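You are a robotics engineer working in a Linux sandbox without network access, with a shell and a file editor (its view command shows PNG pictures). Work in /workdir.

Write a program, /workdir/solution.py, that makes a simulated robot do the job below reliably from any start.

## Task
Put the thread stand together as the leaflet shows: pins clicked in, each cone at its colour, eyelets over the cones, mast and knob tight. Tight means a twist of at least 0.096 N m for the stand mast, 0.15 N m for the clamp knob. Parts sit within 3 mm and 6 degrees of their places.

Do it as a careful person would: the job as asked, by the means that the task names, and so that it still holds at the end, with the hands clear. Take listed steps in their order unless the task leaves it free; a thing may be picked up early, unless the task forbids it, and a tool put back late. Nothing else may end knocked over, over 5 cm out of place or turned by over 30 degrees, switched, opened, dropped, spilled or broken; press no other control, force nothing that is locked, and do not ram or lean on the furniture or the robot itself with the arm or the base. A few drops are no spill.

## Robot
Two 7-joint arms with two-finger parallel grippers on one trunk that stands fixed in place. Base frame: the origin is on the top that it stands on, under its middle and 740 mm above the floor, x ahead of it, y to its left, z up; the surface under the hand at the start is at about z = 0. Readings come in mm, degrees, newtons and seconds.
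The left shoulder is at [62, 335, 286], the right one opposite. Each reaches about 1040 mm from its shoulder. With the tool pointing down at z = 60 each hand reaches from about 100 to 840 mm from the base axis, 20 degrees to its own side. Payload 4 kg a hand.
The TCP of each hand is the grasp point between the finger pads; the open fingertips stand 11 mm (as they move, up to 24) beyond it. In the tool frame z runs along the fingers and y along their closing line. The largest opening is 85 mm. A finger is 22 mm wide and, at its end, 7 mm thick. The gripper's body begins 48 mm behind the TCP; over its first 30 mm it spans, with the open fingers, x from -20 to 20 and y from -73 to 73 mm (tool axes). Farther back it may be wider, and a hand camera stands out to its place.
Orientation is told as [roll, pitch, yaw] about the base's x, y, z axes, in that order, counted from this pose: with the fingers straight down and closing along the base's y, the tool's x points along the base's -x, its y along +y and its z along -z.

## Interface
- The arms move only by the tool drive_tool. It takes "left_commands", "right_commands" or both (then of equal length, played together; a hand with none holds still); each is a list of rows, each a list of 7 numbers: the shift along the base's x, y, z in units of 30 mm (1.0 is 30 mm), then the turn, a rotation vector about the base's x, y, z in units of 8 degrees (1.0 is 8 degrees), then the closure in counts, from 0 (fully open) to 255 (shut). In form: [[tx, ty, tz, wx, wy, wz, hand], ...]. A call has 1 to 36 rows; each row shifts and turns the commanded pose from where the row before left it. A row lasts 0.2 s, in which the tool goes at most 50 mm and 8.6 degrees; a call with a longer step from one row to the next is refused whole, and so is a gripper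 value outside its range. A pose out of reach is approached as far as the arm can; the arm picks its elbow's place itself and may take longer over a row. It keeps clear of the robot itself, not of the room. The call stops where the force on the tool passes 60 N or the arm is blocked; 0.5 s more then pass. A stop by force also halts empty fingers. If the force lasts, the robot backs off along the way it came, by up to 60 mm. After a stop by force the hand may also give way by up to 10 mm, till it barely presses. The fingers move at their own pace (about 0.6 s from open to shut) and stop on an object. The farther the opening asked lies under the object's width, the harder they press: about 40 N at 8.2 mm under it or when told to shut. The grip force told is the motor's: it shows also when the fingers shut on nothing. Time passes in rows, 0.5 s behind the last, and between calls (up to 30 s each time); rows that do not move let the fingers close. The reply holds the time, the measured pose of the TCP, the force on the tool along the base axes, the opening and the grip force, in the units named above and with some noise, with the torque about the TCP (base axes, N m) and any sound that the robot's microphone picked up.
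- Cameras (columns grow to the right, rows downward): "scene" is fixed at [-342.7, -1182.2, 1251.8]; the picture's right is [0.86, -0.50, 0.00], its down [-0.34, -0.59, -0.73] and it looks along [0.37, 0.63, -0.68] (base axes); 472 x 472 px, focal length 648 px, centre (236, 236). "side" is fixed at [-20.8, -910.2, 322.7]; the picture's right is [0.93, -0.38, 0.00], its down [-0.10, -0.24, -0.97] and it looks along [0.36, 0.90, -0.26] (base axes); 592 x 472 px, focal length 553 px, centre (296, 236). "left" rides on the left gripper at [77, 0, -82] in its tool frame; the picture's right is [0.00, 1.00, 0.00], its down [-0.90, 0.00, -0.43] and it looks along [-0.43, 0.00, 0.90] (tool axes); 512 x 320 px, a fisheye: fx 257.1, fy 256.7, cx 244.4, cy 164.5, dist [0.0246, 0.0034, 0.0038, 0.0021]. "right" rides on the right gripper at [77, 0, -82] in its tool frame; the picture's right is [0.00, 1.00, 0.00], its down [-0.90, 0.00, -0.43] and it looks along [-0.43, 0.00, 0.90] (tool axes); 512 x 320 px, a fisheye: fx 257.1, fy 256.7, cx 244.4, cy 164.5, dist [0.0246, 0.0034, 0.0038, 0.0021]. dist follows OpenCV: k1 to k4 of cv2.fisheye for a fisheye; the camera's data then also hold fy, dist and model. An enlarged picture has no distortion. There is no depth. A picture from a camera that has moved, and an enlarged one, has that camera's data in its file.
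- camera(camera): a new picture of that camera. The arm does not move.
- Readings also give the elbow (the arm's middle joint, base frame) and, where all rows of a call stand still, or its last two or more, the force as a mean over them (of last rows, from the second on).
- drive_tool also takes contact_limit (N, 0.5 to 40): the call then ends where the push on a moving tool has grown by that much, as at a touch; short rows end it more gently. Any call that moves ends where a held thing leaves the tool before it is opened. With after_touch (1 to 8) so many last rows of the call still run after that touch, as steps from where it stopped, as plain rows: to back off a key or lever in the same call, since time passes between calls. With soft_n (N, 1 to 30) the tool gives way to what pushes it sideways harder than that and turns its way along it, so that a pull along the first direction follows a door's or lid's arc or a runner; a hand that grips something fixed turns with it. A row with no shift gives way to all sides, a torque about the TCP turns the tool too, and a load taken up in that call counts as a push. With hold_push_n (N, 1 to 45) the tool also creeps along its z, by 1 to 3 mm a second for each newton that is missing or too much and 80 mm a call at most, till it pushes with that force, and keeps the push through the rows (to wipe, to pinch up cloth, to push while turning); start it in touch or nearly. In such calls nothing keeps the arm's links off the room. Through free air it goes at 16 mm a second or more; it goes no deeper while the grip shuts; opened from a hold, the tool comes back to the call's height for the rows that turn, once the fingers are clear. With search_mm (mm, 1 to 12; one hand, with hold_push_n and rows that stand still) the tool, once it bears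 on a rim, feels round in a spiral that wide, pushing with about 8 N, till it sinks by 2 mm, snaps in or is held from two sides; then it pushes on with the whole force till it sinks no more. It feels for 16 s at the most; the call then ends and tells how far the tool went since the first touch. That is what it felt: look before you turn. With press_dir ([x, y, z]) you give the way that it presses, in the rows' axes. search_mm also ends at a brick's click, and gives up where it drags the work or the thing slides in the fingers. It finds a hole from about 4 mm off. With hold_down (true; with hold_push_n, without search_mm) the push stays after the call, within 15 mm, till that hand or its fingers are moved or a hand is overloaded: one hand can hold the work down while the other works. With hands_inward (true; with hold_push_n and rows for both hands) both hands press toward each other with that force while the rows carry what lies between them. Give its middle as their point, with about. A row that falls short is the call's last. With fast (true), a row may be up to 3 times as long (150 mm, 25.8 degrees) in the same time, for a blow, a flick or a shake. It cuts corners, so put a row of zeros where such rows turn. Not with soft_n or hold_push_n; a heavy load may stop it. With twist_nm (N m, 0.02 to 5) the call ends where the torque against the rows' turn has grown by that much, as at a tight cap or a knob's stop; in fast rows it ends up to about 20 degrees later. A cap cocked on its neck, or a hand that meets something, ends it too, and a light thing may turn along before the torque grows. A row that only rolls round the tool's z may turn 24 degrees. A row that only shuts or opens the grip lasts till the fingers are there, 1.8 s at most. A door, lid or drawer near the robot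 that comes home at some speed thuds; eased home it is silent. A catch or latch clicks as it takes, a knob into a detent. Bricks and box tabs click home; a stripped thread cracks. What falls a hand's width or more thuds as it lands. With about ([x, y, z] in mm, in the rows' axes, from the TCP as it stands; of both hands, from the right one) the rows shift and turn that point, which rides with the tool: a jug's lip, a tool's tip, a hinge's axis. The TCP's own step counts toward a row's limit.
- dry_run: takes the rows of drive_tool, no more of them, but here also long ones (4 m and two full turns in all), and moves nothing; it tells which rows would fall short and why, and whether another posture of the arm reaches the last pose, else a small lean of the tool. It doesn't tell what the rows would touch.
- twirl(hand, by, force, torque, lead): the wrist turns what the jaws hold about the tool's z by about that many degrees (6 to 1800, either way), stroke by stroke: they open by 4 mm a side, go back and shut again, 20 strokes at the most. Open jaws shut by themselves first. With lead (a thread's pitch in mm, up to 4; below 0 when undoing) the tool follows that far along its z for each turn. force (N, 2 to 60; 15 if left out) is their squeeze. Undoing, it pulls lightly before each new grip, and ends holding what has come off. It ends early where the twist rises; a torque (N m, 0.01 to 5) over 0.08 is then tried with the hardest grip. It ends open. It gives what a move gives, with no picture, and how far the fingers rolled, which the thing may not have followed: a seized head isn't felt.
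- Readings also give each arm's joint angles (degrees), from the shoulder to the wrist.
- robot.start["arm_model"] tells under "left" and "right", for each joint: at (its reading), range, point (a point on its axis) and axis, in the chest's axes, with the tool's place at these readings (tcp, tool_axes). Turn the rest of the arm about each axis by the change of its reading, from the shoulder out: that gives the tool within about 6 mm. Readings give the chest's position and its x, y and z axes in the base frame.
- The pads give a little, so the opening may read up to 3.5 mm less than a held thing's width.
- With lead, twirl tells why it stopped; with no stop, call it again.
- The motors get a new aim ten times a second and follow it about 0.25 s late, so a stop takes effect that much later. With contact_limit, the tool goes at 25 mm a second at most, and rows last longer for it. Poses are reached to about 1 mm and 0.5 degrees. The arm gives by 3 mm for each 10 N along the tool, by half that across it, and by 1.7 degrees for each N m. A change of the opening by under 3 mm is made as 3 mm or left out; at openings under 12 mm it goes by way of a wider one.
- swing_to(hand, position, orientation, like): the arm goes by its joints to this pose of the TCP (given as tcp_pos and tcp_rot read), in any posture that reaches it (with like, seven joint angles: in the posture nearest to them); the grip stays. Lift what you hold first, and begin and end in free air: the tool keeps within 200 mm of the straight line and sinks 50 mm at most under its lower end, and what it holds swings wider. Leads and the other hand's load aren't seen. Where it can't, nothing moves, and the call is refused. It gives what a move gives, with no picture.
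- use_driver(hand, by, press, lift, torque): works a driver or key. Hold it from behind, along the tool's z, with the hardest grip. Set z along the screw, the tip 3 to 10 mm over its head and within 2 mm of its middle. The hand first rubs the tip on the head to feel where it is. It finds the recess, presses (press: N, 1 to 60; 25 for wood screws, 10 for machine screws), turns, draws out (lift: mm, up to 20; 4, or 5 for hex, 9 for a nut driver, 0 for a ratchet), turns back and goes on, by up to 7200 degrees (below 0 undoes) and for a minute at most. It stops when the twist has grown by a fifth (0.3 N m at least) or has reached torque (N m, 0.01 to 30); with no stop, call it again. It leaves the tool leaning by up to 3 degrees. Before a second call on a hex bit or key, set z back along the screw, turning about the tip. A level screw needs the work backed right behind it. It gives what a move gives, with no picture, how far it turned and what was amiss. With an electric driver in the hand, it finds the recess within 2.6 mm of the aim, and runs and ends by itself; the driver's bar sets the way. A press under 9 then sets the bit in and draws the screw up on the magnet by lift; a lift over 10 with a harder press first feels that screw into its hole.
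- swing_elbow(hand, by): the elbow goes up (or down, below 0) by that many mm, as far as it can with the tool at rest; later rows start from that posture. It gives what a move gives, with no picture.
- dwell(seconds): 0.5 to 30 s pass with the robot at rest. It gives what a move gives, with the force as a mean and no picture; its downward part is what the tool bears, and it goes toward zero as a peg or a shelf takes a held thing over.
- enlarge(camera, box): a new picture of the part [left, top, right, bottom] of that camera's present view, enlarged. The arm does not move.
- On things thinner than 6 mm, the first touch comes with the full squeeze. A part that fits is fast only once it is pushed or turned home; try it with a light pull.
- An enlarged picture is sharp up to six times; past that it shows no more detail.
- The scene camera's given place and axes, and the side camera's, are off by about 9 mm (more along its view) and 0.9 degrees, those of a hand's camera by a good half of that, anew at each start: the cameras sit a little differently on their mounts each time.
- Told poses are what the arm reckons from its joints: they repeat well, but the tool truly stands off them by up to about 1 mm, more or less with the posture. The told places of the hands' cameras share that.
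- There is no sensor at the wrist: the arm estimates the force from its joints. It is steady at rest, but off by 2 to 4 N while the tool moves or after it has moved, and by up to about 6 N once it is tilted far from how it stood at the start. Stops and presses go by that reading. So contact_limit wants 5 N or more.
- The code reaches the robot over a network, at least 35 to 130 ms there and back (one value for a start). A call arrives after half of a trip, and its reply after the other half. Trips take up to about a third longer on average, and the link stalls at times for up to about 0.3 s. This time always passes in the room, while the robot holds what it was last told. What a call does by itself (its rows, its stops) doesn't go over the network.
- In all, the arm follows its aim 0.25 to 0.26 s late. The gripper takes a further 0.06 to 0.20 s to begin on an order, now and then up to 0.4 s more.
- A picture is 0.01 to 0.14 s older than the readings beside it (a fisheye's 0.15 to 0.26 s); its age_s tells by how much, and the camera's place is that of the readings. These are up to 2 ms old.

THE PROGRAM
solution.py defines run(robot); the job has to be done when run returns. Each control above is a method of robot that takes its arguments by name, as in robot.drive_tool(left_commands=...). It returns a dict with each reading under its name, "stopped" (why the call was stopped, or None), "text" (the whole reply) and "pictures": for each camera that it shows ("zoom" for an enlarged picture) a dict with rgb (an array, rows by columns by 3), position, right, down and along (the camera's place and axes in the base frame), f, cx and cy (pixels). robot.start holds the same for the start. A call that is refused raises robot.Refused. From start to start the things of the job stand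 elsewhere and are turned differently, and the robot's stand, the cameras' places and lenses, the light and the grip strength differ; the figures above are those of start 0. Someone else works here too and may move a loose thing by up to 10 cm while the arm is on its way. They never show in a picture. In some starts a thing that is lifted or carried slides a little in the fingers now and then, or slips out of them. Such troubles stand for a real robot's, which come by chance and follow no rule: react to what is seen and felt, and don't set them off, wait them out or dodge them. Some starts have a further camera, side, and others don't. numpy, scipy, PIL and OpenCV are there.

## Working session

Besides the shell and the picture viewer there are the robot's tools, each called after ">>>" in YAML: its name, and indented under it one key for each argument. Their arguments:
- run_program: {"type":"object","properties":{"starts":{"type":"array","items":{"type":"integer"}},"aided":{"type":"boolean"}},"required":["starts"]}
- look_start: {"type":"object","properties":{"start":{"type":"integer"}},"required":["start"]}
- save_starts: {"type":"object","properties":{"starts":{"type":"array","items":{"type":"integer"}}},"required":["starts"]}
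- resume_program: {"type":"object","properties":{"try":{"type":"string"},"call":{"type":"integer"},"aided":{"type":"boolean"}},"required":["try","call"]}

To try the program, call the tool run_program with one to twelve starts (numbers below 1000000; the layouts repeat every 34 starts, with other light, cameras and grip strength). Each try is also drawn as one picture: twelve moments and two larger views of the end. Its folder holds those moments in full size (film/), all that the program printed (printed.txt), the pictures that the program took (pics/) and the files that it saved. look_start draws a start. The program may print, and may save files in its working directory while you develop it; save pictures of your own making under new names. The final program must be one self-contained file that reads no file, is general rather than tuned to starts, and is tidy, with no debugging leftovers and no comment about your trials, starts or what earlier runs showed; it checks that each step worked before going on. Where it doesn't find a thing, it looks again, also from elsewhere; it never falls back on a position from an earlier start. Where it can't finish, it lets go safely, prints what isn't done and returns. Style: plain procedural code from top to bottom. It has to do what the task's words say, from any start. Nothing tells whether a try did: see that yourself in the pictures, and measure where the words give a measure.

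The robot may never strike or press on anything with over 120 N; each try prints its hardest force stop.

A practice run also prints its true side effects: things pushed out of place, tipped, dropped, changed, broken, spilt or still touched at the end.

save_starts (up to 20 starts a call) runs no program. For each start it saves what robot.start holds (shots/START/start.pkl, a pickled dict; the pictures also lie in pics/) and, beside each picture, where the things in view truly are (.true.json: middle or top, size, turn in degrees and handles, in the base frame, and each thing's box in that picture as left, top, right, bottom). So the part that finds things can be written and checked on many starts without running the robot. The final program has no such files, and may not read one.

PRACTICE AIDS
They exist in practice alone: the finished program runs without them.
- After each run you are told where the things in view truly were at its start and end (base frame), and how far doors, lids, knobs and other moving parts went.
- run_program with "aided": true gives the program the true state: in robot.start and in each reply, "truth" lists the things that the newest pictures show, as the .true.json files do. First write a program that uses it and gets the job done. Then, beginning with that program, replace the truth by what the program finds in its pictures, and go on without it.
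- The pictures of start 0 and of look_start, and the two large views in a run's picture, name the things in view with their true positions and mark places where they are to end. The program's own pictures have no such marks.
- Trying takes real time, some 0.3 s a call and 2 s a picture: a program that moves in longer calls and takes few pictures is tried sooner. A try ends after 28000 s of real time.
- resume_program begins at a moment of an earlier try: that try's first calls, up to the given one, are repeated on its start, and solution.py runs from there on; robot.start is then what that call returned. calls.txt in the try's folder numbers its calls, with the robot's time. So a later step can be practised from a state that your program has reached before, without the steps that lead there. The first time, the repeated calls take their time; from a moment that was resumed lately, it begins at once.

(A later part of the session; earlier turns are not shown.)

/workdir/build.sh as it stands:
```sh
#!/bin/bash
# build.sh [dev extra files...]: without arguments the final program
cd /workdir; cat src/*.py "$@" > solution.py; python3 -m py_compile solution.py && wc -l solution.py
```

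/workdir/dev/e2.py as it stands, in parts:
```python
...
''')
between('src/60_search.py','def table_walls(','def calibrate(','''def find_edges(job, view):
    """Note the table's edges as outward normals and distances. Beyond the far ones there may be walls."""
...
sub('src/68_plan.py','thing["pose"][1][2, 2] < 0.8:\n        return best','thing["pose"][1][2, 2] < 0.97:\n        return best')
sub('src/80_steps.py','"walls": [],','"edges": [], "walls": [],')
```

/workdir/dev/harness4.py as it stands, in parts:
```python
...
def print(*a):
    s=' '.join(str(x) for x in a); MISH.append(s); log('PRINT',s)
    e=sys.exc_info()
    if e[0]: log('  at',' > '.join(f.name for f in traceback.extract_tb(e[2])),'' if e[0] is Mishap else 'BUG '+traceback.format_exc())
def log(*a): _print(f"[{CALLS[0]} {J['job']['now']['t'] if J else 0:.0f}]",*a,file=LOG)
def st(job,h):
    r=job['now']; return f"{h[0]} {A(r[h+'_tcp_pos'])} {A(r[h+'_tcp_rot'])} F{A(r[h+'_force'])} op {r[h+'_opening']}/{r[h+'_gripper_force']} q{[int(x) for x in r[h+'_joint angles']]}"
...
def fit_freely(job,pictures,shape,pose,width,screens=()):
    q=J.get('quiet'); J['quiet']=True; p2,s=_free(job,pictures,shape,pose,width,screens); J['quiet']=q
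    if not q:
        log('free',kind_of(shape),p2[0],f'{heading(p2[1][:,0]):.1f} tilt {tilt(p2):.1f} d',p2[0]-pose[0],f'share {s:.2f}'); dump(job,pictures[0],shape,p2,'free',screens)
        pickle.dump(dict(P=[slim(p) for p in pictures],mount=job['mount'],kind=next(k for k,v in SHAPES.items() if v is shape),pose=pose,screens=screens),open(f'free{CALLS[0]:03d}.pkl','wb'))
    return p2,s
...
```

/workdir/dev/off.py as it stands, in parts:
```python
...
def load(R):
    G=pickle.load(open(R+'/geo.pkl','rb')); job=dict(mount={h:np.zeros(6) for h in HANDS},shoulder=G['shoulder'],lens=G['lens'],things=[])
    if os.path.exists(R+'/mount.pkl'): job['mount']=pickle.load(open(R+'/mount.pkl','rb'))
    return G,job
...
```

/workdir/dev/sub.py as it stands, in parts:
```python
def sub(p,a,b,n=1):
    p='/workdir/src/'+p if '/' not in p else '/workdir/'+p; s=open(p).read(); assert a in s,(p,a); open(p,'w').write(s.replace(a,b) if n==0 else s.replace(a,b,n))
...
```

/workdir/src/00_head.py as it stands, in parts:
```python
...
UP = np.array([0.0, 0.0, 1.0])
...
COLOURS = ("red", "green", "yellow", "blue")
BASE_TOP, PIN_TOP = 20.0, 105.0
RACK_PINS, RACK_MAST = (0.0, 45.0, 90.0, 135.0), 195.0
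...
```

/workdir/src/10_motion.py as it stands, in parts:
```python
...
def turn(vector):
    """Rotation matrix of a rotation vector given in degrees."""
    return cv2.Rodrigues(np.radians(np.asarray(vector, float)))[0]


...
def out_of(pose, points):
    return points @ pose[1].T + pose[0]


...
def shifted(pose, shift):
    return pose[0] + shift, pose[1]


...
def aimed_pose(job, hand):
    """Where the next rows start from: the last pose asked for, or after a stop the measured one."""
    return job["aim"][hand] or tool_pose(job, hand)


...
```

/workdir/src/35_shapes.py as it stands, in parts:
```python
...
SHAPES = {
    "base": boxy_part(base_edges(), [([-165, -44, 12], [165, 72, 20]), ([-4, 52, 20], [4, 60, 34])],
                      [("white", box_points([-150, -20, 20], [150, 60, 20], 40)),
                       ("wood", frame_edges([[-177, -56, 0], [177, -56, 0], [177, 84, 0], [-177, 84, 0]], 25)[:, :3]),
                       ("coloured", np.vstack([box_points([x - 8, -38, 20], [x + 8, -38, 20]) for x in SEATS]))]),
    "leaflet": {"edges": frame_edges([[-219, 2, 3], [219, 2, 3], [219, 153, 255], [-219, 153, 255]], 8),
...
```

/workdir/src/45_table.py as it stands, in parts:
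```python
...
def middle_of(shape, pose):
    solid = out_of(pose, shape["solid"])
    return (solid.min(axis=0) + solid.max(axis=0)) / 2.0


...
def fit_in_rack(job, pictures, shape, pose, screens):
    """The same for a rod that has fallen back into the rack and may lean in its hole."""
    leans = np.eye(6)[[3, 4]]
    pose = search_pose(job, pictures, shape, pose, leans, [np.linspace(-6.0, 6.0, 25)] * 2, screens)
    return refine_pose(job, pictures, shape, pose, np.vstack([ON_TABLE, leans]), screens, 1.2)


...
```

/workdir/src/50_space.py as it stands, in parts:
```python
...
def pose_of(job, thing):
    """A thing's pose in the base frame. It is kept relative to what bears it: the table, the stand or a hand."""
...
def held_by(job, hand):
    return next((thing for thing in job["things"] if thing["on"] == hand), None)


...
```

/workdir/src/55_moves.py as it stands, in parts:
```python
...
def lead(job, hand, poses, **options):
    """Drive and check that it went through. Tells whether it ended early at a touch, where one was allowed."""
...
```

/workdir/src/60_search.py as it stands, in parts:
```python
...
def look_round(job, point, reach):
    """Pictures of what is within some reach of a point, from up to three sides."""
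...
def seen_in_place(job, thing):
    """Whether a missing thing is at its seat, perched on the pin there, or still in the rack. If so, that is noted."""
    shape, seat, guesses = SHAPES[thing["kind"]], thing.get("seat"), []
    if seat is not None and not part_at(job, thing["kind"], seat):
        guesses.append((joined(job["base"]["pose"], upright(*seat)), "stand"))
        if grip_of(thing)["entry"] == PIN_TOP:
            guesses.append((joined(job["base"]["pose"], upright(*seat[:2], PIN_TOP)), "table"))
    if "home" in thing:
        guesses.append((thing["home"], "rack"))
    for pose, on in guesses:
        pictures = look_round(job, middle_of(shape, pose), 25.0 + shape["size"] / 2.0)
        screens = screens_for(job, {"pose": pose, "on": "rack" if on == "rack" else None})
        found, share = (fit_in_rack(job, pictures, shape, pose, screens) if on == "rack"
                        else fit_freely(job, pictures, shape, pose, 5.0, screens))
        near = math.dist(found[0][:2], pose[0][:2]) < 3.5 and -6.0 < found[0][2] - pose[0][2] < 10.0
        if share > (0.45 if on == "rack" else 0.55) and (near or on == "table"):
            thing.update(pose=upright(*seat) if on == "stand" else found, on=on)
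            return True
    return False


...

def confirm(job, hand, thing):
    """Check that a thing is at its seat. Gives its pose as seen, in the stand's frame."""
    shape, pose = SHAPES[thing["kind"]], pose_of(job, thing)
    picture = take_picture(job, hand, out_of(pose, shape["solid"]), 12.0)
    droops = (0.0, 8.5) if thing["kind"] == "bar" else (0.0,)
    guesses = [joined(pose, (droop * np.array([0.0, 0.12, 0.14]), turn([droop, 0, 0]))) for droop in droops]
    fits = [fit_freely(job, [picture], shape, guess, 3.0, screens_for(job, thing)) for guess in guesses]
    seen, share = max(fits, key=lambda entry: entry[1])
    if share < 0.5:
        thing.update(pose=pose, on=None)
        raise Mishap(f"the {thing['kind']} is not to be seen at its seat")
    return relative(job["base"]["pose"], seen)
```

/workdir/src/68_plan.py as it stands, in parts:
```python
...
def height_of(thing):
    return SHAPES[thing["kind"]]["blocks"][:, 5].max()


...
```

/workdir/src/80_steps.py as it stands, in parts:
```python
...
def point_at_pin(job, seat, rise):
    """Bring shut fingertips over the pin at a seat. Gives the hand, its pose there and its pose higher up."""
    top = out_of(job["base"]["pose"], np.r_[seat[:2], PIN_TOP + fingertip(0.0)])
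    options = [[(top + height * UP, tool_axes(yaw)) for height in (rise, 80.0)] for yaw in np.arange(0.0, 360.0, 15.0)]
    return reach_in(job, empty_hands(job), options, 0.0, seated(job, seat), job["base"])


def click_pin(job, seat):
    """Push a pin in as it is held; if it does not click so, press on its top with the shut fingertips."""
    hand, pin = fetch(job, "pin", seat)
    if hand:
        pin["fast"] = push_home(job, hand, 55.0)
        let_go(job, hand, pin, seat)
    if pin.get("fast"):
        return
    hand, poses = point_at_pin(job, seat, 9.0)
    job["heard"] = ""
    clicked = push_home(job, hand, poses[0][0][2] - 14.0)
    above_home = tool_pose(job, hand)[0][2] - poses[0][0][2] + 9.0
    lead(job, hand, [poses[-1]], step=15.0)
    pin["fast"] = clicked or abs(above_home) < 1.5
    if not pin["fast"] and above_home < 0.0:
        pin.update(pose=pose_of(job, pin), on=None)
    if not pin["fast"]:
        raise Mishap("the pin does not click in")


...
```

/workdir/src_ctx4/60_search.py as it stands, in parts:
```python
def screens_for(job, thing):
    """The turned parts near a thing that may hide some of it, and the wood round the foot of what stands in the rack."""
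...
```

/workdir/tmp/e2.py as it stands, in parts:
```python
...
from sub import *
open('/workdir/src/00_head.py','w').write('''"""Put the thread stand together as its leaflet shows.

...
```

View /workdir/tmp/m.png

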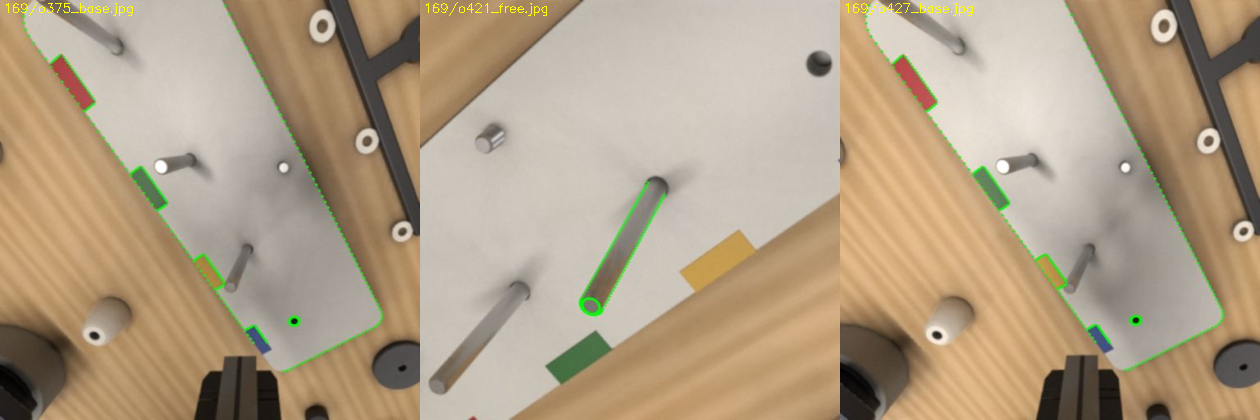

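```bash
cd /workdir; grep -n "def fit_in_rack" -A16 src/*.py | cut -d- -f3- | cut -c1-140; grep -n "def fit_freely" -A14 src/*.py | cut -d- -f3-; grep -n "def screens_for" -A14 src/*.py | cut -d- -f3-; cat src/55_moves.py; grep -n "def easiest" -A28 src/*.py | cut -d- -f3-; cat dev/z1.py | head -20
```

```text
src/45_table.py:178:def fit_in_rack(job, pictures, shape, pose, screens):
    """The same for a rod that has fallen back into the rack and may lean in its hole."""
    leans = np.eye(6)[[3, 4]]
    pose = search_pose(job, pictures, shape, pose, leans, [np.linspace(-6.0, 6.0, 25)] * 2, screens)
    return refine_pose(job, pictures, shape, pose, np.vstack([ON_TABLE, leans]), screens, 1.2)


def in_base(job, shape, pose):
    """Whether the shape would reach into the stand's base, where nothing can be."""
    solid, (low, high) = into(job["base"]["pose"], out_of(pose, shape["solid"])), np.array(BASE_BLOCK["box"])
    return shape is not SHAPES["base"] and bool(((solid > low + [3, 4, -9]) & (solid < high - [3, 4, 4])).all(axis=1).any())


def spot(job, view, kind, taken, fallen=False):
    """Where a thing of this kind stands or, if it may have fallen, lies. Gives the pose and how sure that is (0 to 1).

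    The patches leave open which end of a lying thing is which, and of a stubby one even how it is turned."""
src/45_table.py:174:def fit_freely(job, pictures, shape, pose, width, screens=()):
    return set_free(job, pictures, shape, *fit_on_table(job, pictures, shape, pose, width, screens), screens)


def fit_in_rack(job, pictures, shape, pose, screens):
    """The same for a rod that has fallen back into the rack and may lean in its hole."""
    leans = np.eye(6)[[3, 4]]
    pose = search_pose(job, pictures, shape, pose, leans, [np.linspace(-6.0, 6.0, 25)] * 2, screens)
    return refine_pose(job, pictures, shape, pose, np.vstack([ON_TABLE, leans]), screens, 1.2)


def in_base(job, shape, pose):
    """Whether the shape would reach into the stand's base, where nothing can be."""
    solid, (low, high) = into(job["base"]["pose"], out_of(pose, shape["solid"])), np.array(BASE_BLOCK["box"])
    return shape is not SHAPES["base"] and bool(((solid > low + [3, 4, -9]) & (solid < high - [3, 4, 4])).all(axis=1).any())
src/50_space.py:42:def screens_for(job, thing):
    """What may hide some of a thing: the turned parts near it, the post, the base, and the wood round it in the rack."""
    place = pose_of(job, thing)[0]
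    screens = [(SHAPES[near["kind"]], pose_of(job, near)) for near in job["things"]
               if near is not thing and near["on"] and "round" in SHAPES[near["kind"]]
               and np.linalg.norm((pose_of(job, near)[0] - place)[:2]) < 250.0]
    screens += [(POST_PLATE, upright(0, 0))] * (math.hypot(*place[:2]) < 200.0)
    if thing["on"] == "rack":
        return screens + [(RACK_WOOD, upright(*place[:2]))]
    return screens + [(BASE_BLOCK, job["base"]["pose"])] * (thing is not job["base"] and job["base"]["on"] is not None)


def tube(start, end, radius):
    """Points on the skin of a rod."""
    axis = line(start, end, 20.0)


# Moving

def check_hold(job, hand, reply):
    """Notice when what the hand held has gone. A pad is held so lightly that only a picture tells."""
    thing = held_by(job, hand)
    if thing is None:
        return
    pose = pose_of(job, thing)
    if "left the tool" in (reply["stopped"] or ""):
        reply = drive(job, hand, [], still=REST)
    slack = reply[hand + "_opening"] < 3.0 or reply[hand + "_gripper_force"] < SLACK_GRIP
    if slack and (thing["kind"] != "pad" or measure_grip(job, hand) < 0.55):
        thing.update(pose=pose, on=None)
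        set_opening(job, hand, grip_of(thing)["open"] - 4.0)
        raise Mishap(f"the {thing['kind']} slipped out of the {hand} hand")


def lead(job, hand, poses, **options):
    """Drive and check that it went through. Tells whether it ended early at a touch, where one was allowed."""
    for _ in range(4):
        reply = drive(job, hand, poses, **options)
        check_hold(job, hand, reply)
        if "left the tool" not in (reply["stopped"] or ""):
            break
        poses = poses[np.argmin([np.linalg.norm(pose[0] - tool_pose(job, hand)[0]) for pose in poses]):]
    if "contact_limit" in options:
        return bool(reply["stopped"])
    miss = relative(poses[-1], tool_pose(job, hand))
    if reply["stopped"] or max(np.linalg.norm(miss[0]), 100.0 * np.linalg.norm(miss[1] - np.eye(3))) > 6.0:
        job["shunned"][hand].append(poses[-1])
        raise Mishap(f"the {hand} hand did not get there: {reply['stopped'] or 'it fell short'}")
    return False


def nudge(job, hand, shift, **options):
    return lead(job, hand, [shifted(aimed_pose(job, hand), shift)], **options)


def roll_wrist(job, hand, angle):
    """Turn the tool about its own axis till the wrist's last joint stands at about an angle."""
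    (place, axes), roll = aimed_pose(job, hand), (job["now"][hand + "_joint angles"] * job["mirror"][hand])[6]
    lead(job, hand, [(place, axes @ turn([0, 0, (angle - roll) * k / 3])) for k in (1, 2, 3)])


def back_off(job, hand, room):
    """Go a stretch back along the way that the hand came, as far as that is still clear."""
    here, trail, poses = tool_pose(job, hand), job["trail"][hand], []
    while trail and len(poses) < 6 and room(trail[-1]) >= min(15.0, room(here)):
        poses.append(trail.pop())
    if poses and math.dist(poses[0][0], here[0]) < 130.0:
        lead(job, hand, poses, step=20.0)


def travel(job, hand, goal):
    """Go to a pose by a clear way, straight up first from a tight spot, and come to rest."""
    job["aim"][hand] = None
    start, room = tool_pose(job, hand), room_for(job, hand)
    risen = [shifted(start, rise * UP) for rise in np.arange(20.0, 161.0, 20.0)]
    risen = itertools.takewhile(lambda pose: room(pose) > min(4.0, room(start)) - 1.0, risen)
    roomiest = max([start] + [pose for pose in risen if posture(job, hand, pose)[2] > -10.0],
                   key=lambda pose: min(12.0, room(pose)))
    if roomiest is not start and within_reach(job, hand, [roomiest]):
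        lead(job, hand, [roomiest], step=10.0)
    poses = next((poses for poses in routes(job, hand, goal, room) if within_reach(job, hand, poses)), None)
    if poses is None:
        job["shunned"][hand].append(goal)
        back_off(job, hand, room)
        raise Mishap(f"the {hand} hand has no clear way")
    job["trail"][hand] = []
    lead(job, hand, poses, still=REST)
    job["trail"][hand] = [start] + poses


def settle(job, hand, pose, point=np.zeros(3), tolerance=0.5):
    """Bring a point of the tool, which is near the pose, exactly to where the pose puts it.

    The joints move in small steps, so the tool leans a trifle this way and that till it comes to rest there."""
    target = out_of(pose, point)
    for count in range(20):
        miss = out_of(tool_pose(job, hand), point) - target
        if np.linalg.norm(miss[:2]) < tolerance + 0.025 * count and abs(miss[2]) < 0.7:
            return
        axes = turn(0.3 * turn([0, 0, 137.5 * count])[:, 0]) @ pose[1]
        job["aim"][hand] = shifted(aimed_pose(job, hand), miss / (count + 2.0))
        lead(job, hand, [(target - axes @ point, axes)], still=2)


def ease_arm(job, hand):
    """Bring an elbow that has wandered aside back on top, high above the table."""
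    if abs(job["now"][hand + "_joint angles"][2]) > 28.0 and not held_by(job, hand):
        bearing = np.clip(polar(job, hand, aimed_pose(job, hand))[0], -20.0, 20.0)
        pose = from_polar(job, hand, bearing, 340.0, 740.0)
        make_room(job, hand, [pose])
        travel(job, hand, pose)
        joints, angles = posture(job, hand, pose)[0] * job["mirror"][hand], tool_angles(pose[1])[::-1]
        call(job, "swing_to", hand=hand, position=pose[0].tolist(), orientation=list(angles), like=joints.tolist())
        job["aim"][hand] = None


def make_room(job, hand, poses):
    """Park the other hand where it is well clear of this arm at these poses."""
    idle, here = other(hand), tool_pose(job, other(hand))
    busy = cKDTree(np.vstack([arm_points(job, hand, pose, posture(job, hand, pose)[1]) for pose in poses]))
    outward = np.sign(job["shoulder"][idle][1])
    parks = [from_polar(job, idle, outward * bearing, 290.0, 780.0) for bearing in (10.0, 35.0, 60.0, 85.0, 0.0, -8.0)]
    parks = [pose for pose in parks if clearance(job, pose, 85.0, obstacles(job, arm=hand)) > 25.0]
    arms = [arm_points(job, idle, pose, posture(job, idle, pose)[1]) for pose in parks]
    *crowding, now = (np.exp(-busy.query(points)[0] / 40.0).sum()
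                      for points in arms + [arm_points(job, idle, here, np.array(job["now"][idle + "_elbow"]))])
    if parks and (here[0][2] < 400.0 or outward * polar(job, idle, here)[0] < -10.0 or now > 1.1 * min(crowding) + 0.6):
        travel(job, idle, next(pose for pose, crowd in zip(parks, crowding) if crowd < 1.05 * min(crowding) + 0.3))
src/50_space.py:251:def easiest(job, hand, options, opening, points, floor=0.0, limit=np.inf):
    """Of some lists of poses, the one with the least strain (None if none stays under the limit), and that strain."""
    best = (None, limit)
    for poses in sorted(options, key=lambda poses: abs(polar(job, hand, poses[0])[3])):
        cost = strain(job, hand, poses, opening, points, floor, best[1])
        best = (poses, cost) if cost < best[1] else best
    return best
exec(open('/workdir/dev/off.py').read())
import json,re
def pics(R):
    calls=[l.split() for l in open(R+'/calls.txt')]; ens=[int(c[0]) for c in calls if c[3]=='enlarge']
    fs=sorted(glob.glob(R+'/pics/*_zoom.png'),key=lambda f:int(os.path.basename(f).split('_')[0])); return dict(zip(ens,fs))
def pic(job,f,h,op):
    d=json.load(open(f[:-3]+'json')); p={k:(A(v) if isinstance(v,list) else v) for k,v in d.items()}
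    p['rgb']=cv2.imread(f)[...,::-1].copy(); L=job['lens'][h]; rel=relative(L['tool'],told_place(L))
    p.update(hand=h,opening=op,tool=holding_pose(told_place(p),rel)); return p
if __name__=='__main__':
  for R in sys.argv[1:]:
    R='/workdir/runs/'+R; P=pics(R); job=pickle.load(open(sorted(glob.glob(R+'/job*.pkl'))[-1],'rb')); print(R[-12:],job['mount'])
    out=''
    for l in open(R+'/log.txt'):
        m=re.search(r'PICK pad (\w+) (\[.*?\]) yaw,pitch (.*)',l)
        if m: 
            if out: print(out)
            h=m[1]; out=f'  {h[0]} {m[2]} {m[3]}'
        m=re.match(r'\[(\d+) \d+\] fit pad \[(.*?)\].*share (.*)',l)
        if m and int(m[1]) in P:
```

```bash
cd /workdir && cp -r src src_ctx17a && python3 - <<'E'
import sys; sys.path.insert(0,'dev')
from sub import sub
sub('45_table.py','def fit_in_rack(','def fit_leaning(')
sub('45_table.py','"""The same for a rod that has fallen back into the rack and may lean in its hole."""','"""The same for a rod that stands loose in a hole and may lean in it."""')
sub('60_search.py','(fit_in_rack(job','(fit_leaning(job')
sub('60_search.py','''def confirm(job, hand, thing):''','''def find_lean(job, pin):
    """How far the top of a pin that stands loose in its hole is aside of the hole."""
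    shape, pose = SHAPES["pin"], shifted(pose_of(job, pin), CATCH * UP)
    pictures = look_round(job, middle_of(shape, pose), 75.0)
    found, share = fit_leaning(job, pictures, shape, pose, screens_for(job, pin))
    return (out_of(found, height_of(pin) * UP) - pose[0]) * [1, 1, 0] * (share > 0.5)


def confirm(job, hand, thing):''')
sub('00_head.py','BASE_TOP, PIN_TOP = 20.0, 105.0','BASE_TOP, PIN_TOP, CATCH = 20.0, 105.0, 3.5')
sub('80_steps.py','''    """Push a pin in as it is held; if it does not click so, press on its top with the shut fingertips."""''','''    """Push a pin in as it is held. If it does not click so, the shut fingertips draw its top upright and press on it."""''')
sub('80_steps.py','''    hand, poses = point_at_pin(job, seat, 9.0)
    job["heard"] = ""
''','''    lean = find_lean(job, pin)
    hand, poses = point_at_pin(job, seat, 9.0)
    job["heard"] = ""
    lead(job, hand, [shifted(poses[0], way) for way in (lean, lean - 9.0 * UP, -9.0 * UP)], step=1.5, contact_limit=30.0)
''')
E
./build.sh dev/harness4.py && head -30 dev/off.py; grep -n "def height_of" -A3 src/*.py; grep -n "def search_pose" -A22 src/30_fit.py;  grep -n "def refine_pose" -A30 src/30_fit.py
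cat > dev/z2.py <<'E'
exec(open('/workdir/dev/off.py').read())
for n in (421,475,529,585,639,694):
    d=pickle.load(open(f'/workdir/runs/054_start169/free{n}.pkl','rb')); job={'mount':d['mount']}
    pose=shifted(d['pose'],CATCH*UP); t=time.process_time()
    f,s=fit_leaning(job,d['P'],SHAPES['pin'],pose,d['screens']); f2,s2=fit_freely(job,d['P'],SHAPES['pin'],d['pose'],5.0,d['screens'])
    print(n,len(d['P']),out_of(f,100*UP)-pose[0],round(s,2),'|',out_of(f2,100*UP)-pose[0],round(s2,2),round(time.process_time()-t,1))
E
./build.sh; python3 dev/z2.py
```

```text
2312 solution.py
import glob,pickle,time,sys,os
for f in sorted(glob.glob('/workdir/src/*.py')): exec(compile(open(f).read(),f,'exec'))
A=np.array; np.set_printoptions(suppress=True,precision=2,linewidth=200)
def up(x,y,z=0,yaw=0): return (A([x,y,z],float),turn([0,0,yaw]))
RUNS=sorted(glob.glob('/workdir/runs/019_*'))
def load(R):
    G=pickle.load(open(R+'/geo.pkl','rb')); job=dict(mount={h:np.zeros(6) for h in HANDS},shoulder=G['shoulder'],lens=G['lens'],things=[])
    if os.path.exists(R+'/mount.pkl'): job['mount']=pickle.load(open(R+'/mount.pkl','rb'))
    return G,job
def tbase(G):
    t=[t for t in G['truth'] if t['name']=='stand base'][0]; R=turn([0,0,t['yaw']]); return (A([*t['centre'][:2],0])-14*R[:,1],R)
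def overlay(job,pic,shape,pose,im=None,col=(0,255,0)):
    cam=camera_of(pic,job['mount'][pic['hand']]); e=visible_edges(pic,cam,shape,pose,()); im=pic['rgb'].copy() if im is None else im
    for u,v in project(cam,out_of(pose,e[:,:3])): cv2.circle(im,(int(round(u*8)),int(round(v*8))),5,col,-1,cv2.LINE_AA,3)
    return im
def mont(ims,cols,path='/workdir/tmp/m.png',scale=1):
    ims=[np.dstack([i]*3) if i.ndim==2 else i for i in ims]; ims=[np.clip(i*255,0,255).astype(np.uint8) if i.dtype!=np.uint8 else i for i in ims]
    ims+=[ims[0]*0]*(-len(ims)%cols); M=np.vstack([np.hstack(ims[k:k+cols]) for k in range(0,len(ims),cols)])
    cv2.imwrite(path,cv2.resize(M,None,fx=scale,fy=scale,interpolation=cv2.INTER_AREA)[...,::-1])
src/68_plan.py:9:def height_of(thing):
src/68_plan.py-10-    return SHAPES[thing["kind"]]["blocks"][:, 5].max()
src/68_plan.py-11-
src/68_plan.py-12-
146:def search_pose(job, pictures, shape, pose, freedoms, grids, screens=()):
147-    """The pose on a grid of changes along the freedoms at which the shape's edges show best."""
148-    changes = np.stack(np.meshgrid(*grids), axis=-1).reshape(-1, len(grids)) @ freedoms
149-    turns = Rotation.from_rotvec(changes[:, 3:], degrees=True).as_matrix()
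150-    score = np.zeros(len(changes))
151-    for picture in pictures:
152-        camera = camera_of(picture, job["mount"][picture["hand"]])
153-        edges = visible_edges(picture, camera, shape, pose, screens)
154-        edges = edges[::1 + len(edges) // 250]
155-        if len(edges) < 8:
156-            continue
157-        scale = camera["focus"][0] / np.linalg.norm(pose[0] - camera["place"])
158-        slope = slopes(picture, max(1.0, 0.4 * scale * (grids[0][1] - grids[0][0])))
159-        points = (edges[:, :3] @ pose[1].T) @ turns.transpose(0, 2, 1) + (pose[0] + changes[:, None, :3])
160-        strength = contrast(slope, project(camera, points), edge_pixels(camera, edges, pose)[1])
161-        score += np.tanh(strength / 0.15).sum(axis=1)
162-    return nudged(pose, changes[score.argmax()])
163-
164-
165-def refine_pose(job, pictures, shape, pose, freedoms, screens=(), reach=2.0):
166-    """Fit the shape's edges to the pictures. Gives the pose and the share of the edges that were met."""
167-    views = [(p, camera_of(p, job["mount"][p["hand"]]), slopes(p, 1.0)) for p in pictures]
168-    share = 0.0
165:def refine_pose(job, pictures, shape, pose, freedoms, screens=(), reach=2.0):
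166-    """Fit the shape's edges to the pictures. Gives the pose and the share of the edges that were met."""
167-    views = [(p, camera_of(p, job["mount"][p["hand"]]), slopes(p, 1.0)) for p in pictures]
168-    share = 0.0
169-    for narrowing in (1.0, 0.7, 0.5, 0.35, 0.25, 0.25):
170-        rows, misses, weights, met = [], [], [], []
171-        for picture, camera, slope in views:
172-            edges = visible_edges(picture, camera, shape, pose, screens)
173-            if len(edges) < 8:
174-                continue
175-            pixels, normals = edge_pixels(camera, edges, pose)
176-            scale = camera["focus"][0] / np.linalg.norm(pose[0] - camera["place"])
177-            window = max(2.5, reach * narrowing * scale)
178-            offset, strength = nearest_edges(slope, pixels, normals, window)
179-            moved = [project(camera, out_of(nudged(pose, 0.1 * way), edges[:, :3])) - pixels for way in freedoms]
180-            rows.append(10.0 * (np.array(moved) * normals).sum(axis=2).T)
181-            misses.append(offset)
182-            weights.append(np.tanh(strength / 0.1) ** 2 / (1.0 + (offset / (0.4 * window)) ** 2))
183-            met.append((np.abs(offset) < max(1.2, 0.3 * scale)) & (strength > 0.04))
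184-        if not rows:
185-            return pose, 0.0
186-        rows, misses, weights = np.vstack(rows), np.concatenate(misses), np.concatenate(weights)
187-        weighted = rows.T * weights
188-        step = np.linalg.solve(weighted @ rows + 0.5 * np.eye(len(freedoms)), weighted @ misses)
189-        pose, share = nudged(pose, step @ freedoms), float(np.concatenate(met).mean())
190-    return pose, share
2197 solution.py
421 3 [-8.19  6.93 99.33] 0.75 | [ -8.22   7.   100.12] 0.7 0.4
475 3 [-7.09  6.23 99.5 ] 0.88 | [-7.08  6.21 99.31] 0.76 0.4
529 3 [-7.72  6.3  99.41] 0.83 | [-7.73  6.3  98.89] 0.74 0.4
585 3 [-8.3   6.41 99.42] 0.85 | [-8.33  6.45 99.59] 0.73 0.4
639 3 [-7.79  5.53 99.41] 0.84 | [-7.79  5.53 99.46] 0.72 0.4
694 3 [-4.86  3.92 99.79] 0.8 | [-4.86  3.92 99.7 ] 0.68 0.4
```

```bash
cd /workdir && cat > dev/x19.py <<'E'


_steps=steps
def steps(job): return _steps(job)[:6]
_push=push_home; RNG=np.random.default_rng()
def push_home(job,hand,lowest):
    if lowest!=55.0:
        r=_push(job,hand,lowest); log('PUSHED',r,st(job,hand)); return r
    pin=held_by(job,hand); k=sum(t['on']=='stand' for t in job['things'])
    if k==3: _push(job,hand,lowest); return False
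    foot=pose_of(job,pin)[0]+4*UP; a=RNG.uniform(0,360); R=turn(4.0*turn([0,0,a])[:,0]); p,x=aimed_pose(job,hand)
    lead(job,hand,[(foot+R@(p-foot),R@x)],step=1.0,contact_limit=8.0); return False
_lean=find_lean
def find_lean(job,pin):
    l=_lean(job,pin); log('LEAN',l); return l
E
./build.sh dev/harness4.py dev/x19.py
```

```text
2327 solution.py
```

>>> run_program:
  starts: [169,158,73,164]

```text
start 169: the program ran to its end; ended at 1965 s after 1025 calls; force stops 0; side effects: none; picture: runs/055_start169/film.png
truly, at the start (base frame, mm): stand base middle [289.0, 30.0, 17.0], turned -89.0 degrees; felt pad middle [295.0, -303.0, 5.0], turned 160.0 degrees; cone insert middle [233.0, 448.0, 22.0], turned -87.0 degrees; thread cone middle [397.0, 416.0, 54.0], turned -10.0 degrees; felt pad middle [347.0, -202.0, 5.0], turned 152.0 degrees; cone insert middle [192.0, 254.0, 22.0], turned -100.0 degrees; thread cone middle [323.0, 265.0, 54.0], turned -90.0 degrees; felt pad middle [86.0, -182.0, 5.0], turned -93.0 degrees; cone insert middle [129.0, -3.0, 22.0], turned -24.0 degrees; thread cone middle [180.0, 371.0, 54.0], turned -27.0 degrees; felt pad middle [310.0, -433.0, 5.0], turned -164.0 degrees; cone insert middle [136.0, 162.0, 22.0], turned -163.0 degrees; thread cone middle [422.0, 283.0, 54.0], turned -40.0 degrees; guide bar middle [427.0, 53.0, 5.0], turned -90.0 degrees; spool pin middle [445.0, -160.0, 56.0], turned 0.0 degrees; spool pin middle [445.0, -205.0, 56.0], turned 0.0 degrees
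truly, at the end (base frame, mm): stand base middle [289.0, 30.0, 17.0], turned -89.0 degrees; felt pad middle [295.0, -303.0, 5.0], turned 160.0 degrees; cone insert middle [233.0, 448.0, 22.0], turned -87.0 degrees; thread cone middle [397.0, 416.0, 54.0], turned -10.0 degrees; felt pad middle [347.0, -202.0, 5.0], turned 152.0 degrees; cone insert middle [192.0, 254.0, 22.0], turned -100.0 degrees; thread cone middle [323.0, 265.0, 54.0], turned -90.0 degrees; felt pad middle [86.0, -182.0, 5.0], turned -93.0 degrees; cone insert middle [129.0, -3.0, 22.0], turned -24.0 degrees; thread cone middle [180.0, 371.0, 54.0], turned -27.0 degrees; felt pad middle [310.0, -433.0, 5.0], turned -164.0 degrees; cone insert middle [136.0, 162.0, 22.0], turned -163.0 degrees; thread cone middle [422.0, 283.0, 54.0], turned -40.0 degrees; guide bar middle [427.0, 53.0, 5.0], turned -90.0 degrees; spool pin middle [273.0, 149.0, 55.0], turned -14.0 degrees; spool pin middle [274.0, 69.0, 55.0], turned -32.0 degrees
the pin at the blue mark: the pin does not click in; the pin at the blue mark: the pin does not click in; the pin at the blue mark: the pin does not click in; the pin at the blue mark: the pin does not click in; the pin at the blue mark: the pin does not click in; the pin at the blue mark: the pin does not click in; the pin at the blue mark: the pin does not click in; the pin at the blue mark: the pin does not click in; the pin at the blue mark: the pin does not click in; the pin at the blue mar real 1588

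start 158: the program ran to its end; ended at 1784 s after 940 calls; force stops 0; side effects: none; picture: runs/055_start158/film.png
truly, at the start (base frame, mm): stand base middle [289.0, -37.0, 17.0], turned -92.0 degrees; felt pad middle [561.0, -452.0, 5.0], turned 43.0 degrees; cone insert middle [503.0, 460.0, 22.0], turned 71.0 degrees; thread cone middle [598.0, 453.0, 54.0], turned -28.0 degrees; felt pad middle [197.0, -301.0, 5.0], turned 57.0 degrees; cone insert middle [241.0, 216.0, 22.0], turned -64.0 degrees; thread cone middle [361.0, 258.0, 54.0], turned -67.0 degrees; felt pad middle [413.0, -258.0, 5.0], turned -19.0 degrees; cone insert middle [554.0, 246.0, 22.0], turned 166.0 degrees; thread cone middle [209.0, 317.0, 54.0], turned 85.0 degrees; felt pad middle [310.0, -459.0, 5.0], turned 128.0 degrees; cone insert middle [473.0, 393.0, 22.0], turned 130.0 degrees; thread cone middle [443.0, 269.0, 54.0], turned -1.0 degrees; guide bar middle [472.0, 41.0, 5.0], turned -75.0 degrees; spool pin middle [495.0, -210.0, 56.0], turned 0.0 degrees; spool pin middle [495.0, -255.0, 56.0], turned 0.0 degrees
truly, at the end (base frame, mm): stand base middle [289.0, -37.0, 17.0], turned -92.0 degrees; felt pad middle [561.0, -452.0, 5.0], turned 43.0 degrees; cone insert middle [503.0, 460.0, 22.0], turned 71.0 degrees; thread cone middle [598.0, 453.0, 54.0], turned -28.0 degrees; felt pad middle [197.0, -301.0, 5.0], turned 57.0 degrees; cone insert middle [241.0, 216.0, 22.0], turned -64.0 degrees; thread cone middle [361.0, 258.0, 54.0], turned -67.0 degrees; felt pad middle [413.0, -258.0, 5.0], turned -19.0 degrees; cone insert middle [554.0, 246.0, 22.0], turned 166.0 degrees; thread cone middle [209.0, 317.0, 54.0], turned 85.0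 degrees; felt pad middle [310.0, -459.0, 5.0], turned 128.0 degrees; cone insert middle [473.0, 393.0, 22.0], turned 130.0 degrees; thread cone middle [443.0, 269.0, 54.0], turned -1.0 degrees; guide bar middle [472.0, 41.0, 5.0], turned -75.0 degrees; spool pin middle [280.0, 83.0, 55.0], turned -33.0 degrees; spool pin middle [277.0, 3.0, 55.0], turned -33.0 degrees
the pin at the blue mark: the pin does not click in; the pin at the blue mark: the pin does not click in; the pin at the blue mark: the pin does not click in; the pin at the blue mark: the pin does not click in; the pin at the blue mark: the pin does not click in; the pin at the blue mark: the pin does not click in; the pin at the blue mark: the pin does not click in; the pin at the blue mark: the pin does not click in; the pin at the blue mark: the pin does not click in; the pin at the blue mar real 1436

start 73: the program ran to its end; ended at 611 s after 387 calls; force stops 0; side effects: none; picture: runs/055_start73/film.png
truly, at the start (base frame, mm): stand base middle [383.0, 5.0, 17.0], turned -179.0 degrees; felt pad middle [-91.0, 32.0, 5.0], turned 95.0 degrees; cone insert middle [501.0, 120.0, 22.0], turned 148.0 degrees; thread cone middle [839.0, -94.0, 54.0], turned 162.0 degrees; felt pad middle [186.0, -336.0, 5.0], turned 149.0 degrees; cone insert middle [759.0, 14.0, 22.0], turned -119.0 degrees; thread cone middle [632.0, -133.0, 54.0], turned -170.0 degrees; felt pad middle [250.0, 149.0, 5.0], turned 118.0 degrees; cone insert middle [473.0, 185.0, 22.0], turned -3.0 degrees; thread cone middle [652.0, 15.0, 54.0], turned -66.0 degrees; felt pad middle [158.0, 247.0, 5.0], turned -150.0 degrees; cone insert middle [722.0, 222.0, 22.0], turned 127.0 degrees; thread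 cone middle [720.0, -96.0, 54.0], turned -69.0 degrees; guide bar middle [450.0, -114.0, 5.0], turned 180.0 degrees; spool pin middle [240.0, -145.0, 56.0], turned -90.0 degrees; spool pin middle [195.0, -145.0, 56.0], turned -90.0 degrees
truly, at the end (base frame, mm): stand base middle [383.0, 5.0, 17.0], turned -179.0 degrees; felt pad middle [-91.0, 32.0, 5.0], turned 95.0 degrees; cone insert middle [501.0, 120.0, 22.0], turned 148.0 degrees; thread cone middle [839.0, -94.0, 54.0], turned 162.0 degrees; felt pad middle [186.0, -336.0, 5.0], turned 149.0 degrees; cone insert middle [759.0, 14.0, 22.0], turned -119.0 degrees; thread cone middle [632.0, -133.0, 54.0], turned -170.0 degrees; felt pad middle [503.0, 22.0, 25.0], turned 73.0 degrees; cone insert middle [473.0, 185.0, 22.0], turned -3.0 degrees; thread cone middle [652.0, 15.0, 54.0], turned -66.0 degrees; felt pad middle [423.0, 21.0, 25.0], turned -117.0 degrees; cone insert middle [722.0, 222.0, 22.0], turned 127.0 degrees; thread cone middle [720.0, -96.0, 54.0], turned -69.0 degrees; guide bar middle [450.0, -114.0, 5.0], turned 180.0 degrees; spool pin middle [503.0, 22.0, 55.0], turned -48.0 degrees; spool pin middle [422.0, 21.0, 55.0], turned -44.0 degrees
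 real 462

start 164: the program ran to its end; ended at 623 s after 393 calls; force stops 0; side effects: none; picture: runs/055_start164/film.png
truly, at the start (base frame, mm): stand base middle [338.0, 22.0, 17.0], turned -89.0 degrees; felt pad middle [187.0, -97.0, 5.0], turned -31.0 degrees; cone insert middle [156.0, 409.0, 22.0], turned 121.0 degrees; thread cone middle [452.0, 505.0, 54.0], turned -24.0 degrees; felt pad middle [409.0, -479.0, 5.0], turned 16.0 degrees; cone insert middle [571.0, 344.0, 22.0], turned -19.0 degrees; thread cone middle [348.0, 289.0, 54.0], turned -23.0 degrees; felt pad middle [90.0, -176.0, 5.0], turned -54.0 degrees; cone insert middle [209.0, 203.0, 22.0], turned 120.0 degrees; thread cone middle [258.0, 305.0, 54.0], turned 167.0 degrees; felt pad middle [333.0, -253.0, 5.0], turned -172.0 degrees; cone insert middle [442.0, 398.0, 22.0], turned -172.0 degrees; thread cone middle [469.0, 286.0, 54.0], turned -10.0 degrees; guide bar middle [463.0, 44.0, 5.0], turned -93.0 degrees; spool pin middle [495.0, -160.0, 56.0], turned 0.0 degrees; spool pin middle [495.0, -205.0, 56.0], turned 0.0 degrees
truly, at the end (base frame, mm): stand base middle [338.0, 22.0, 17.0], turned -89.0 degrees; felt pad middle [187.0, -97.0, 5.0], turned -31.0 degrees; cone insert middle [156.0, 409.0, 22.0], turned 121.0 degrees; thread cone middle [452.0, 505.0, 54.0], turned -24.0 degrees; felt pad middle [322.0, 142.0, 25.0], turned 106.0 degrees; cone insert middle [571.0, 344.0, 22.0], turned -19.0 degrees; thread cone middle [348.0, 289.0, 54.0], turned -23.0 degrees; felt pad middle [90.0, -176.0, 5.0], turned -54.0 degrees; cone insert middle [209.0, 203.0, 22.0], turned 120.0 degrees; thread cone middle [258.0, 305.0, 54.0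], turned 167.0 degrees; felt pad middle [324.0, 62.0, 25.0], turned -171.0 degrees; cone insert middle [442.0, 398.0, 22.0], turned -172.0 degrees; thread cone middle [469.0, 286.0, 54.0], turned -10.0 degrees; guide bar middle [463.0, 44.0, 5.0], turned -93.0 degrees; spool pin middle [322.0, 142.0, 55.0], turned -33.0 degrees; spool pin middle [323.0, 61.0, 55.0], turned -29.0 degrees
 real 459
```

```bash
cd /workdir; for s in 169 158 73 164; do echo == $s; grep -E 'LEAN|PUSHED|=====|free pin.*share 0.[5-9]' runs/055_start$s/log.txt | sed -E 's/ +/ /g; s/ q\[[^]]*\]//; s/the //g' | cut -c1-120 | sed -n '3,21p'; done
```

```text
== 169
[89 117] ===== pin at red mark
[130 200] LEAN [4.6 3.1 0. ]
[139 216] PUSHED True l [271.6 148.9 127.7] [ 0. 0.1 135. ] F[ 0.3 -0.3 13.8] op 0.0/19.9
[140 218] ===== pin at green mark
[183 293] LEAN [ 0. -0. 0.]
[193 309] PUSHED True l [273.9 69.2 127.7] [ -0.1 0.3 135.1] F[ 0.4 0.5 14.7] op 0.0/19.6
[194 311] ===== pin at yellow mark
[237 378] LEAN [-6. 0.9 0. ]
[248 397] PUSHED True r [277.2 -8.9 128.8] [ 0.1 0.4 -120.1] F[-2. 0. 15.9] op 0.0/20.1
[249 399] ===== pin at blue mark
[286 454] LEAN [1.8 1.7 0. ]
[303 479] PUSHED False r [286.2 -81.6 127.1] [ -0.2 2.3 -134.8] F[ 0.5 0.7 51.7] op 0.0/20.3
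[323 528] free pin [279. -89.3 20. ] 0.0 tilt 0.0 d [0.1 0.1 0. ] share 0.50
[335 566] free pin [278.4 -90.7 4.7] -88.4 tilt 1.1 d [ 0.2 -0.6 -0.3] share 0.72
[347 587] LEAN [1.1 1.1 0. ]
[367 616] PUSHED False r [285.8 -81.5 127.3] [ -0.3 2.1 -135.1] F[ 1.2 3.1 53.1] op 0.0/20.1
[390 670] free pin [278.5 -89.4 20. ] 0.0 tilt 0.0 d [-0.1 0. 0. ] share 0.50
[402 705] free pin [278.4 -90.4 4.7] -88.4 tilt 0.7 d [ 0.5 0. -0.2] share 0.77
[414 723] LEAN [0. 0. 0.]
== 158
[89 118] ===== pin at red mark
[139 214] LEAN [-1. 5.9 0. ]
[147 230] PUSHED True l [280.6 81.7 128.7] [ 0.1 -0.1 135.6] F[ 0. 0.9 10.9] op 0.0/16.2
[148 232] ===== pin at green mark
[191 302] LEAN [5.6 2.9 0. ]
[199 317] PUSHED True l [277.4 2.1 128.7] [ -0.2 0.1 120. ] F[ 0.1 -0.2 17.4] op 0.0/15.9
[200 319] ===== pin at yellow mark
[240 381] LEAN [4.8 6. 0. ]
[248 398] PUSHED True r [274.2 -75.1 128.1] [ 0. 0.1 -134.9] F[ 1.6 -0.8 13.4] op 0.0/15.9
[249 400] ===== pin at blue mark
[289 458] LEAN [1.7 1.5 0. ]
[302 478] PUSHED False r [ 277.5 -151.4 127. ] [ 0.2 1.8 -135.1] F[ 1.4 0.7 51.2] op 0.0/16.1
[331 555] free pin [ 271.4 -155.2 5.3] -92.2 tilt 0.0 d [1.5 1.3 0. ] share 0.81
[343 572] LEAN [1.7 1.6 0. ]
[358 595] PUSHED False r [ 276.8 -150.8 127.1] [ 0.2 1.2 -135. ] F[ 1.3 0.6 51.2] op 0.0/16.1
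[390 672] free pin [ 270.5 -155.9 5.5] -92.2 tilt 0.0 d [0.4 0.1 0. ] share 0.94
[402 691] LEAN [0.9 0.1 0. ]
[416 712] PUSHED False r [ 277.7 -148.8 126.9] [ 0.6 2. -134.9] F[ 3.3 0.3 55.8] op 0.0/15.6
[448 791] free pin [ 270.5 -155.6 5.2] -92.2 tilt 0.0 d [0.7 0.3 0. ] share 0.91
== 73
[84 109] ===== pin at red mark
[130 196] LEAN [ 4.9 -5.1 0. ]
[140 219] PUSHED True l [504.5 22.2 128.7] [ 0.1 0.5 150.1] F[-0.4 0. 11. ] op 0.0/15.2
[141 220] ===== pin at green mark
[182 287] LEAN [-5.6 -0.6 0. ]
[192 305] PUSHED True l [424.6 18.9 128.6] [ -0.1 0.5 134.9] F[-1.3 1.6 13.5] op 0.0/19.5
[193 307] ===== pin at yellow mark
[240 383] LEAN [-0.6 6.3 0. ]
[253 407] PUSHED True r [343.6 19.2 129.1] [ 0.1 0.4 -135.1] F[1.7 0.1 7.1] op 0.0/15.0
[254 409] ===== pin at blue mark
[299 476] LEAN [ 1. -0.1 0. ]
[315 500] PUSHED False l [267.3 10.3 128.1] [ -0.7 1.2 119.7] F[-1.1 3.5 53.8] op 0.0/15.3
[316 502] ===== pad at red mark
[346 551] ===== pad at green mark
[381 602] ===== clearing hands
[385 610] ===== clearing hands
== 164
[86 113] ===== pin at red mark
[134 206] LEAN [-3.3 5.2 0. ]
[144 224] PUSHED True l [323.5 141. 128.8] [ -0.3 0.3 150.1] F[ 0. -0.3 11.7] op 0.0/18.9
[145 226] ===== pin at green mark
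[184 291] LEAN [3.3 7.5 0. ]
[197 316] PUSHED True r [322.7 62.6 128.1] [ -0.1 0.2 -120.3] F[ 1.4 -0.6 11.9] op 0.0/19.0
[198 318] ===== pin at yellow mark
[237 375] LEAN [5.2 5.8 0. ]
[253 406] PUSHED True l [325.5 -19.9 129.1] [ 0.3 0.3 119.7] F[ 0.2 -1. 9.3] op 0.0/19.3
[254 408] ===== pin at blue mark
[297 473] LEAN [1. 0.6 0. ]
[311 494] PUSHED False r [329.7 -94. 127.7] [ 0.2 1.2 -134.9] F[-3.4 -4.8 54.5] op 0.0/18.8
[312 496] ===== pad at red mark
[350 554] ===== pad at green mark
[389 616] ===== clearing hands
[391 620] ===== clearing hands
```

```bash
cd /workdir; python3 - <<'E'
import re
for s in (169,158,73,164):
    bz=0; out=[]; seq=[]; on=False
    for l in open(f'/workdir/runs/055_start{s}/log.txt'):
        m=re.search(r'fit base \[(.*?)\]',l)
        if m: bz=float(m[1].split()[2]); seq=[]
        m=re.search(r'drive (\w) \[(.*?)\] \[.*?\] F\[(.*?)\] op 0.0',l)
        if m: seq.append(f"{float(m[2].split()[2])-129.24-bz:.1f}/{float(m[3].split()[2]):.0f}"+('*' if 'snap' in l else ''))
        if 'PUSHED' in l:
            out.append(f'{s} bz {bz} '+' '.join(seq))
    print('\n'.join(out[:5]))
E
```

```text
169 bz -0.2 10.5/1 3.5/5 0.9/8 -1.1/12* -1.3/14
169 bz -0.4 9.5/0 3.0/7 2.3/11 -1.1/12* -1.1/15
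169 bz -0.3 9.4/5 4.4/10 1.4/11 -0.1/11* -0.1/16
169 bz 0.0 10.4/1 -0.3/2 -0.3/7 -0.4/13 -0.9/19 -1.0/25 -1.4/30 -1.5/36 -1.8/42 -1.9/48 -2.1/52
169 bz 0.0 9.1/1 -0.3/1 -0.7/5 -0.7/11 -0.8/18 -1.3/24 -1.3/30 -1.7/38 -1.6/42 -1.8/48 -1.9/53
158 bz -0.4 10.0/2 4.3/10 1.5/10* -0.1/11
158 bz -0.2 9.0/3 3.4/9 1.4/11 -0.3/13* -0.3/17
158 bz 0.1 9.0/-1 3.2/5 0.5/6 -1.2/10* -1.2/13
158 bz 0.4 9.3/-1 0.8/-1 -1.2/2 -1.2/10 -1.2/17 -1.9/23 -2.1/28 -2.4/36 -2.6/43 -2.6/51
158 bz 0.3 10.0/-2 0.2/-2 -1.5/2 -1.3/10 -1.7/17 -1.7/24 -1.8/32 -2.0/40 -2.1/44 -2.4/51
73 bz -0.1 9.1/-0 4.4/5 4.0/9 -0.2/8* -0.4/11
73 bz 0.2 10.0/4 4.2/8 3.2/10 -0.4/10* -0.8/14
73 bz 0.4 9.7/1 2.9/6 0.4/7* -0.5/7
73 bz -0.1 9.8/-0 -0.2/0 -0.3/5 -0.4/11 -0.6/17 -0.4/23 -0.6/29 -0.7/35 -0.8/41 -1.0/47 -1.0/54
164 bz -0.1 10.7/3 3.7/10 0.6/11* -0.3/12
164 bz -0.0 8.8/3 3.1/5 1.0/9 -1.1/10* -1.1/12
164 bz -0.0 9.0/0 3.2/7 0.5/8* -0.1/9
164 bz -0.4 8.8/2 0.5/0 -0.3/4 -0.4/12 -0.6/19 -0.7/25 -0.8/31 -0.9/37 -1.1/43 -1.1/50 -1.1/54
```

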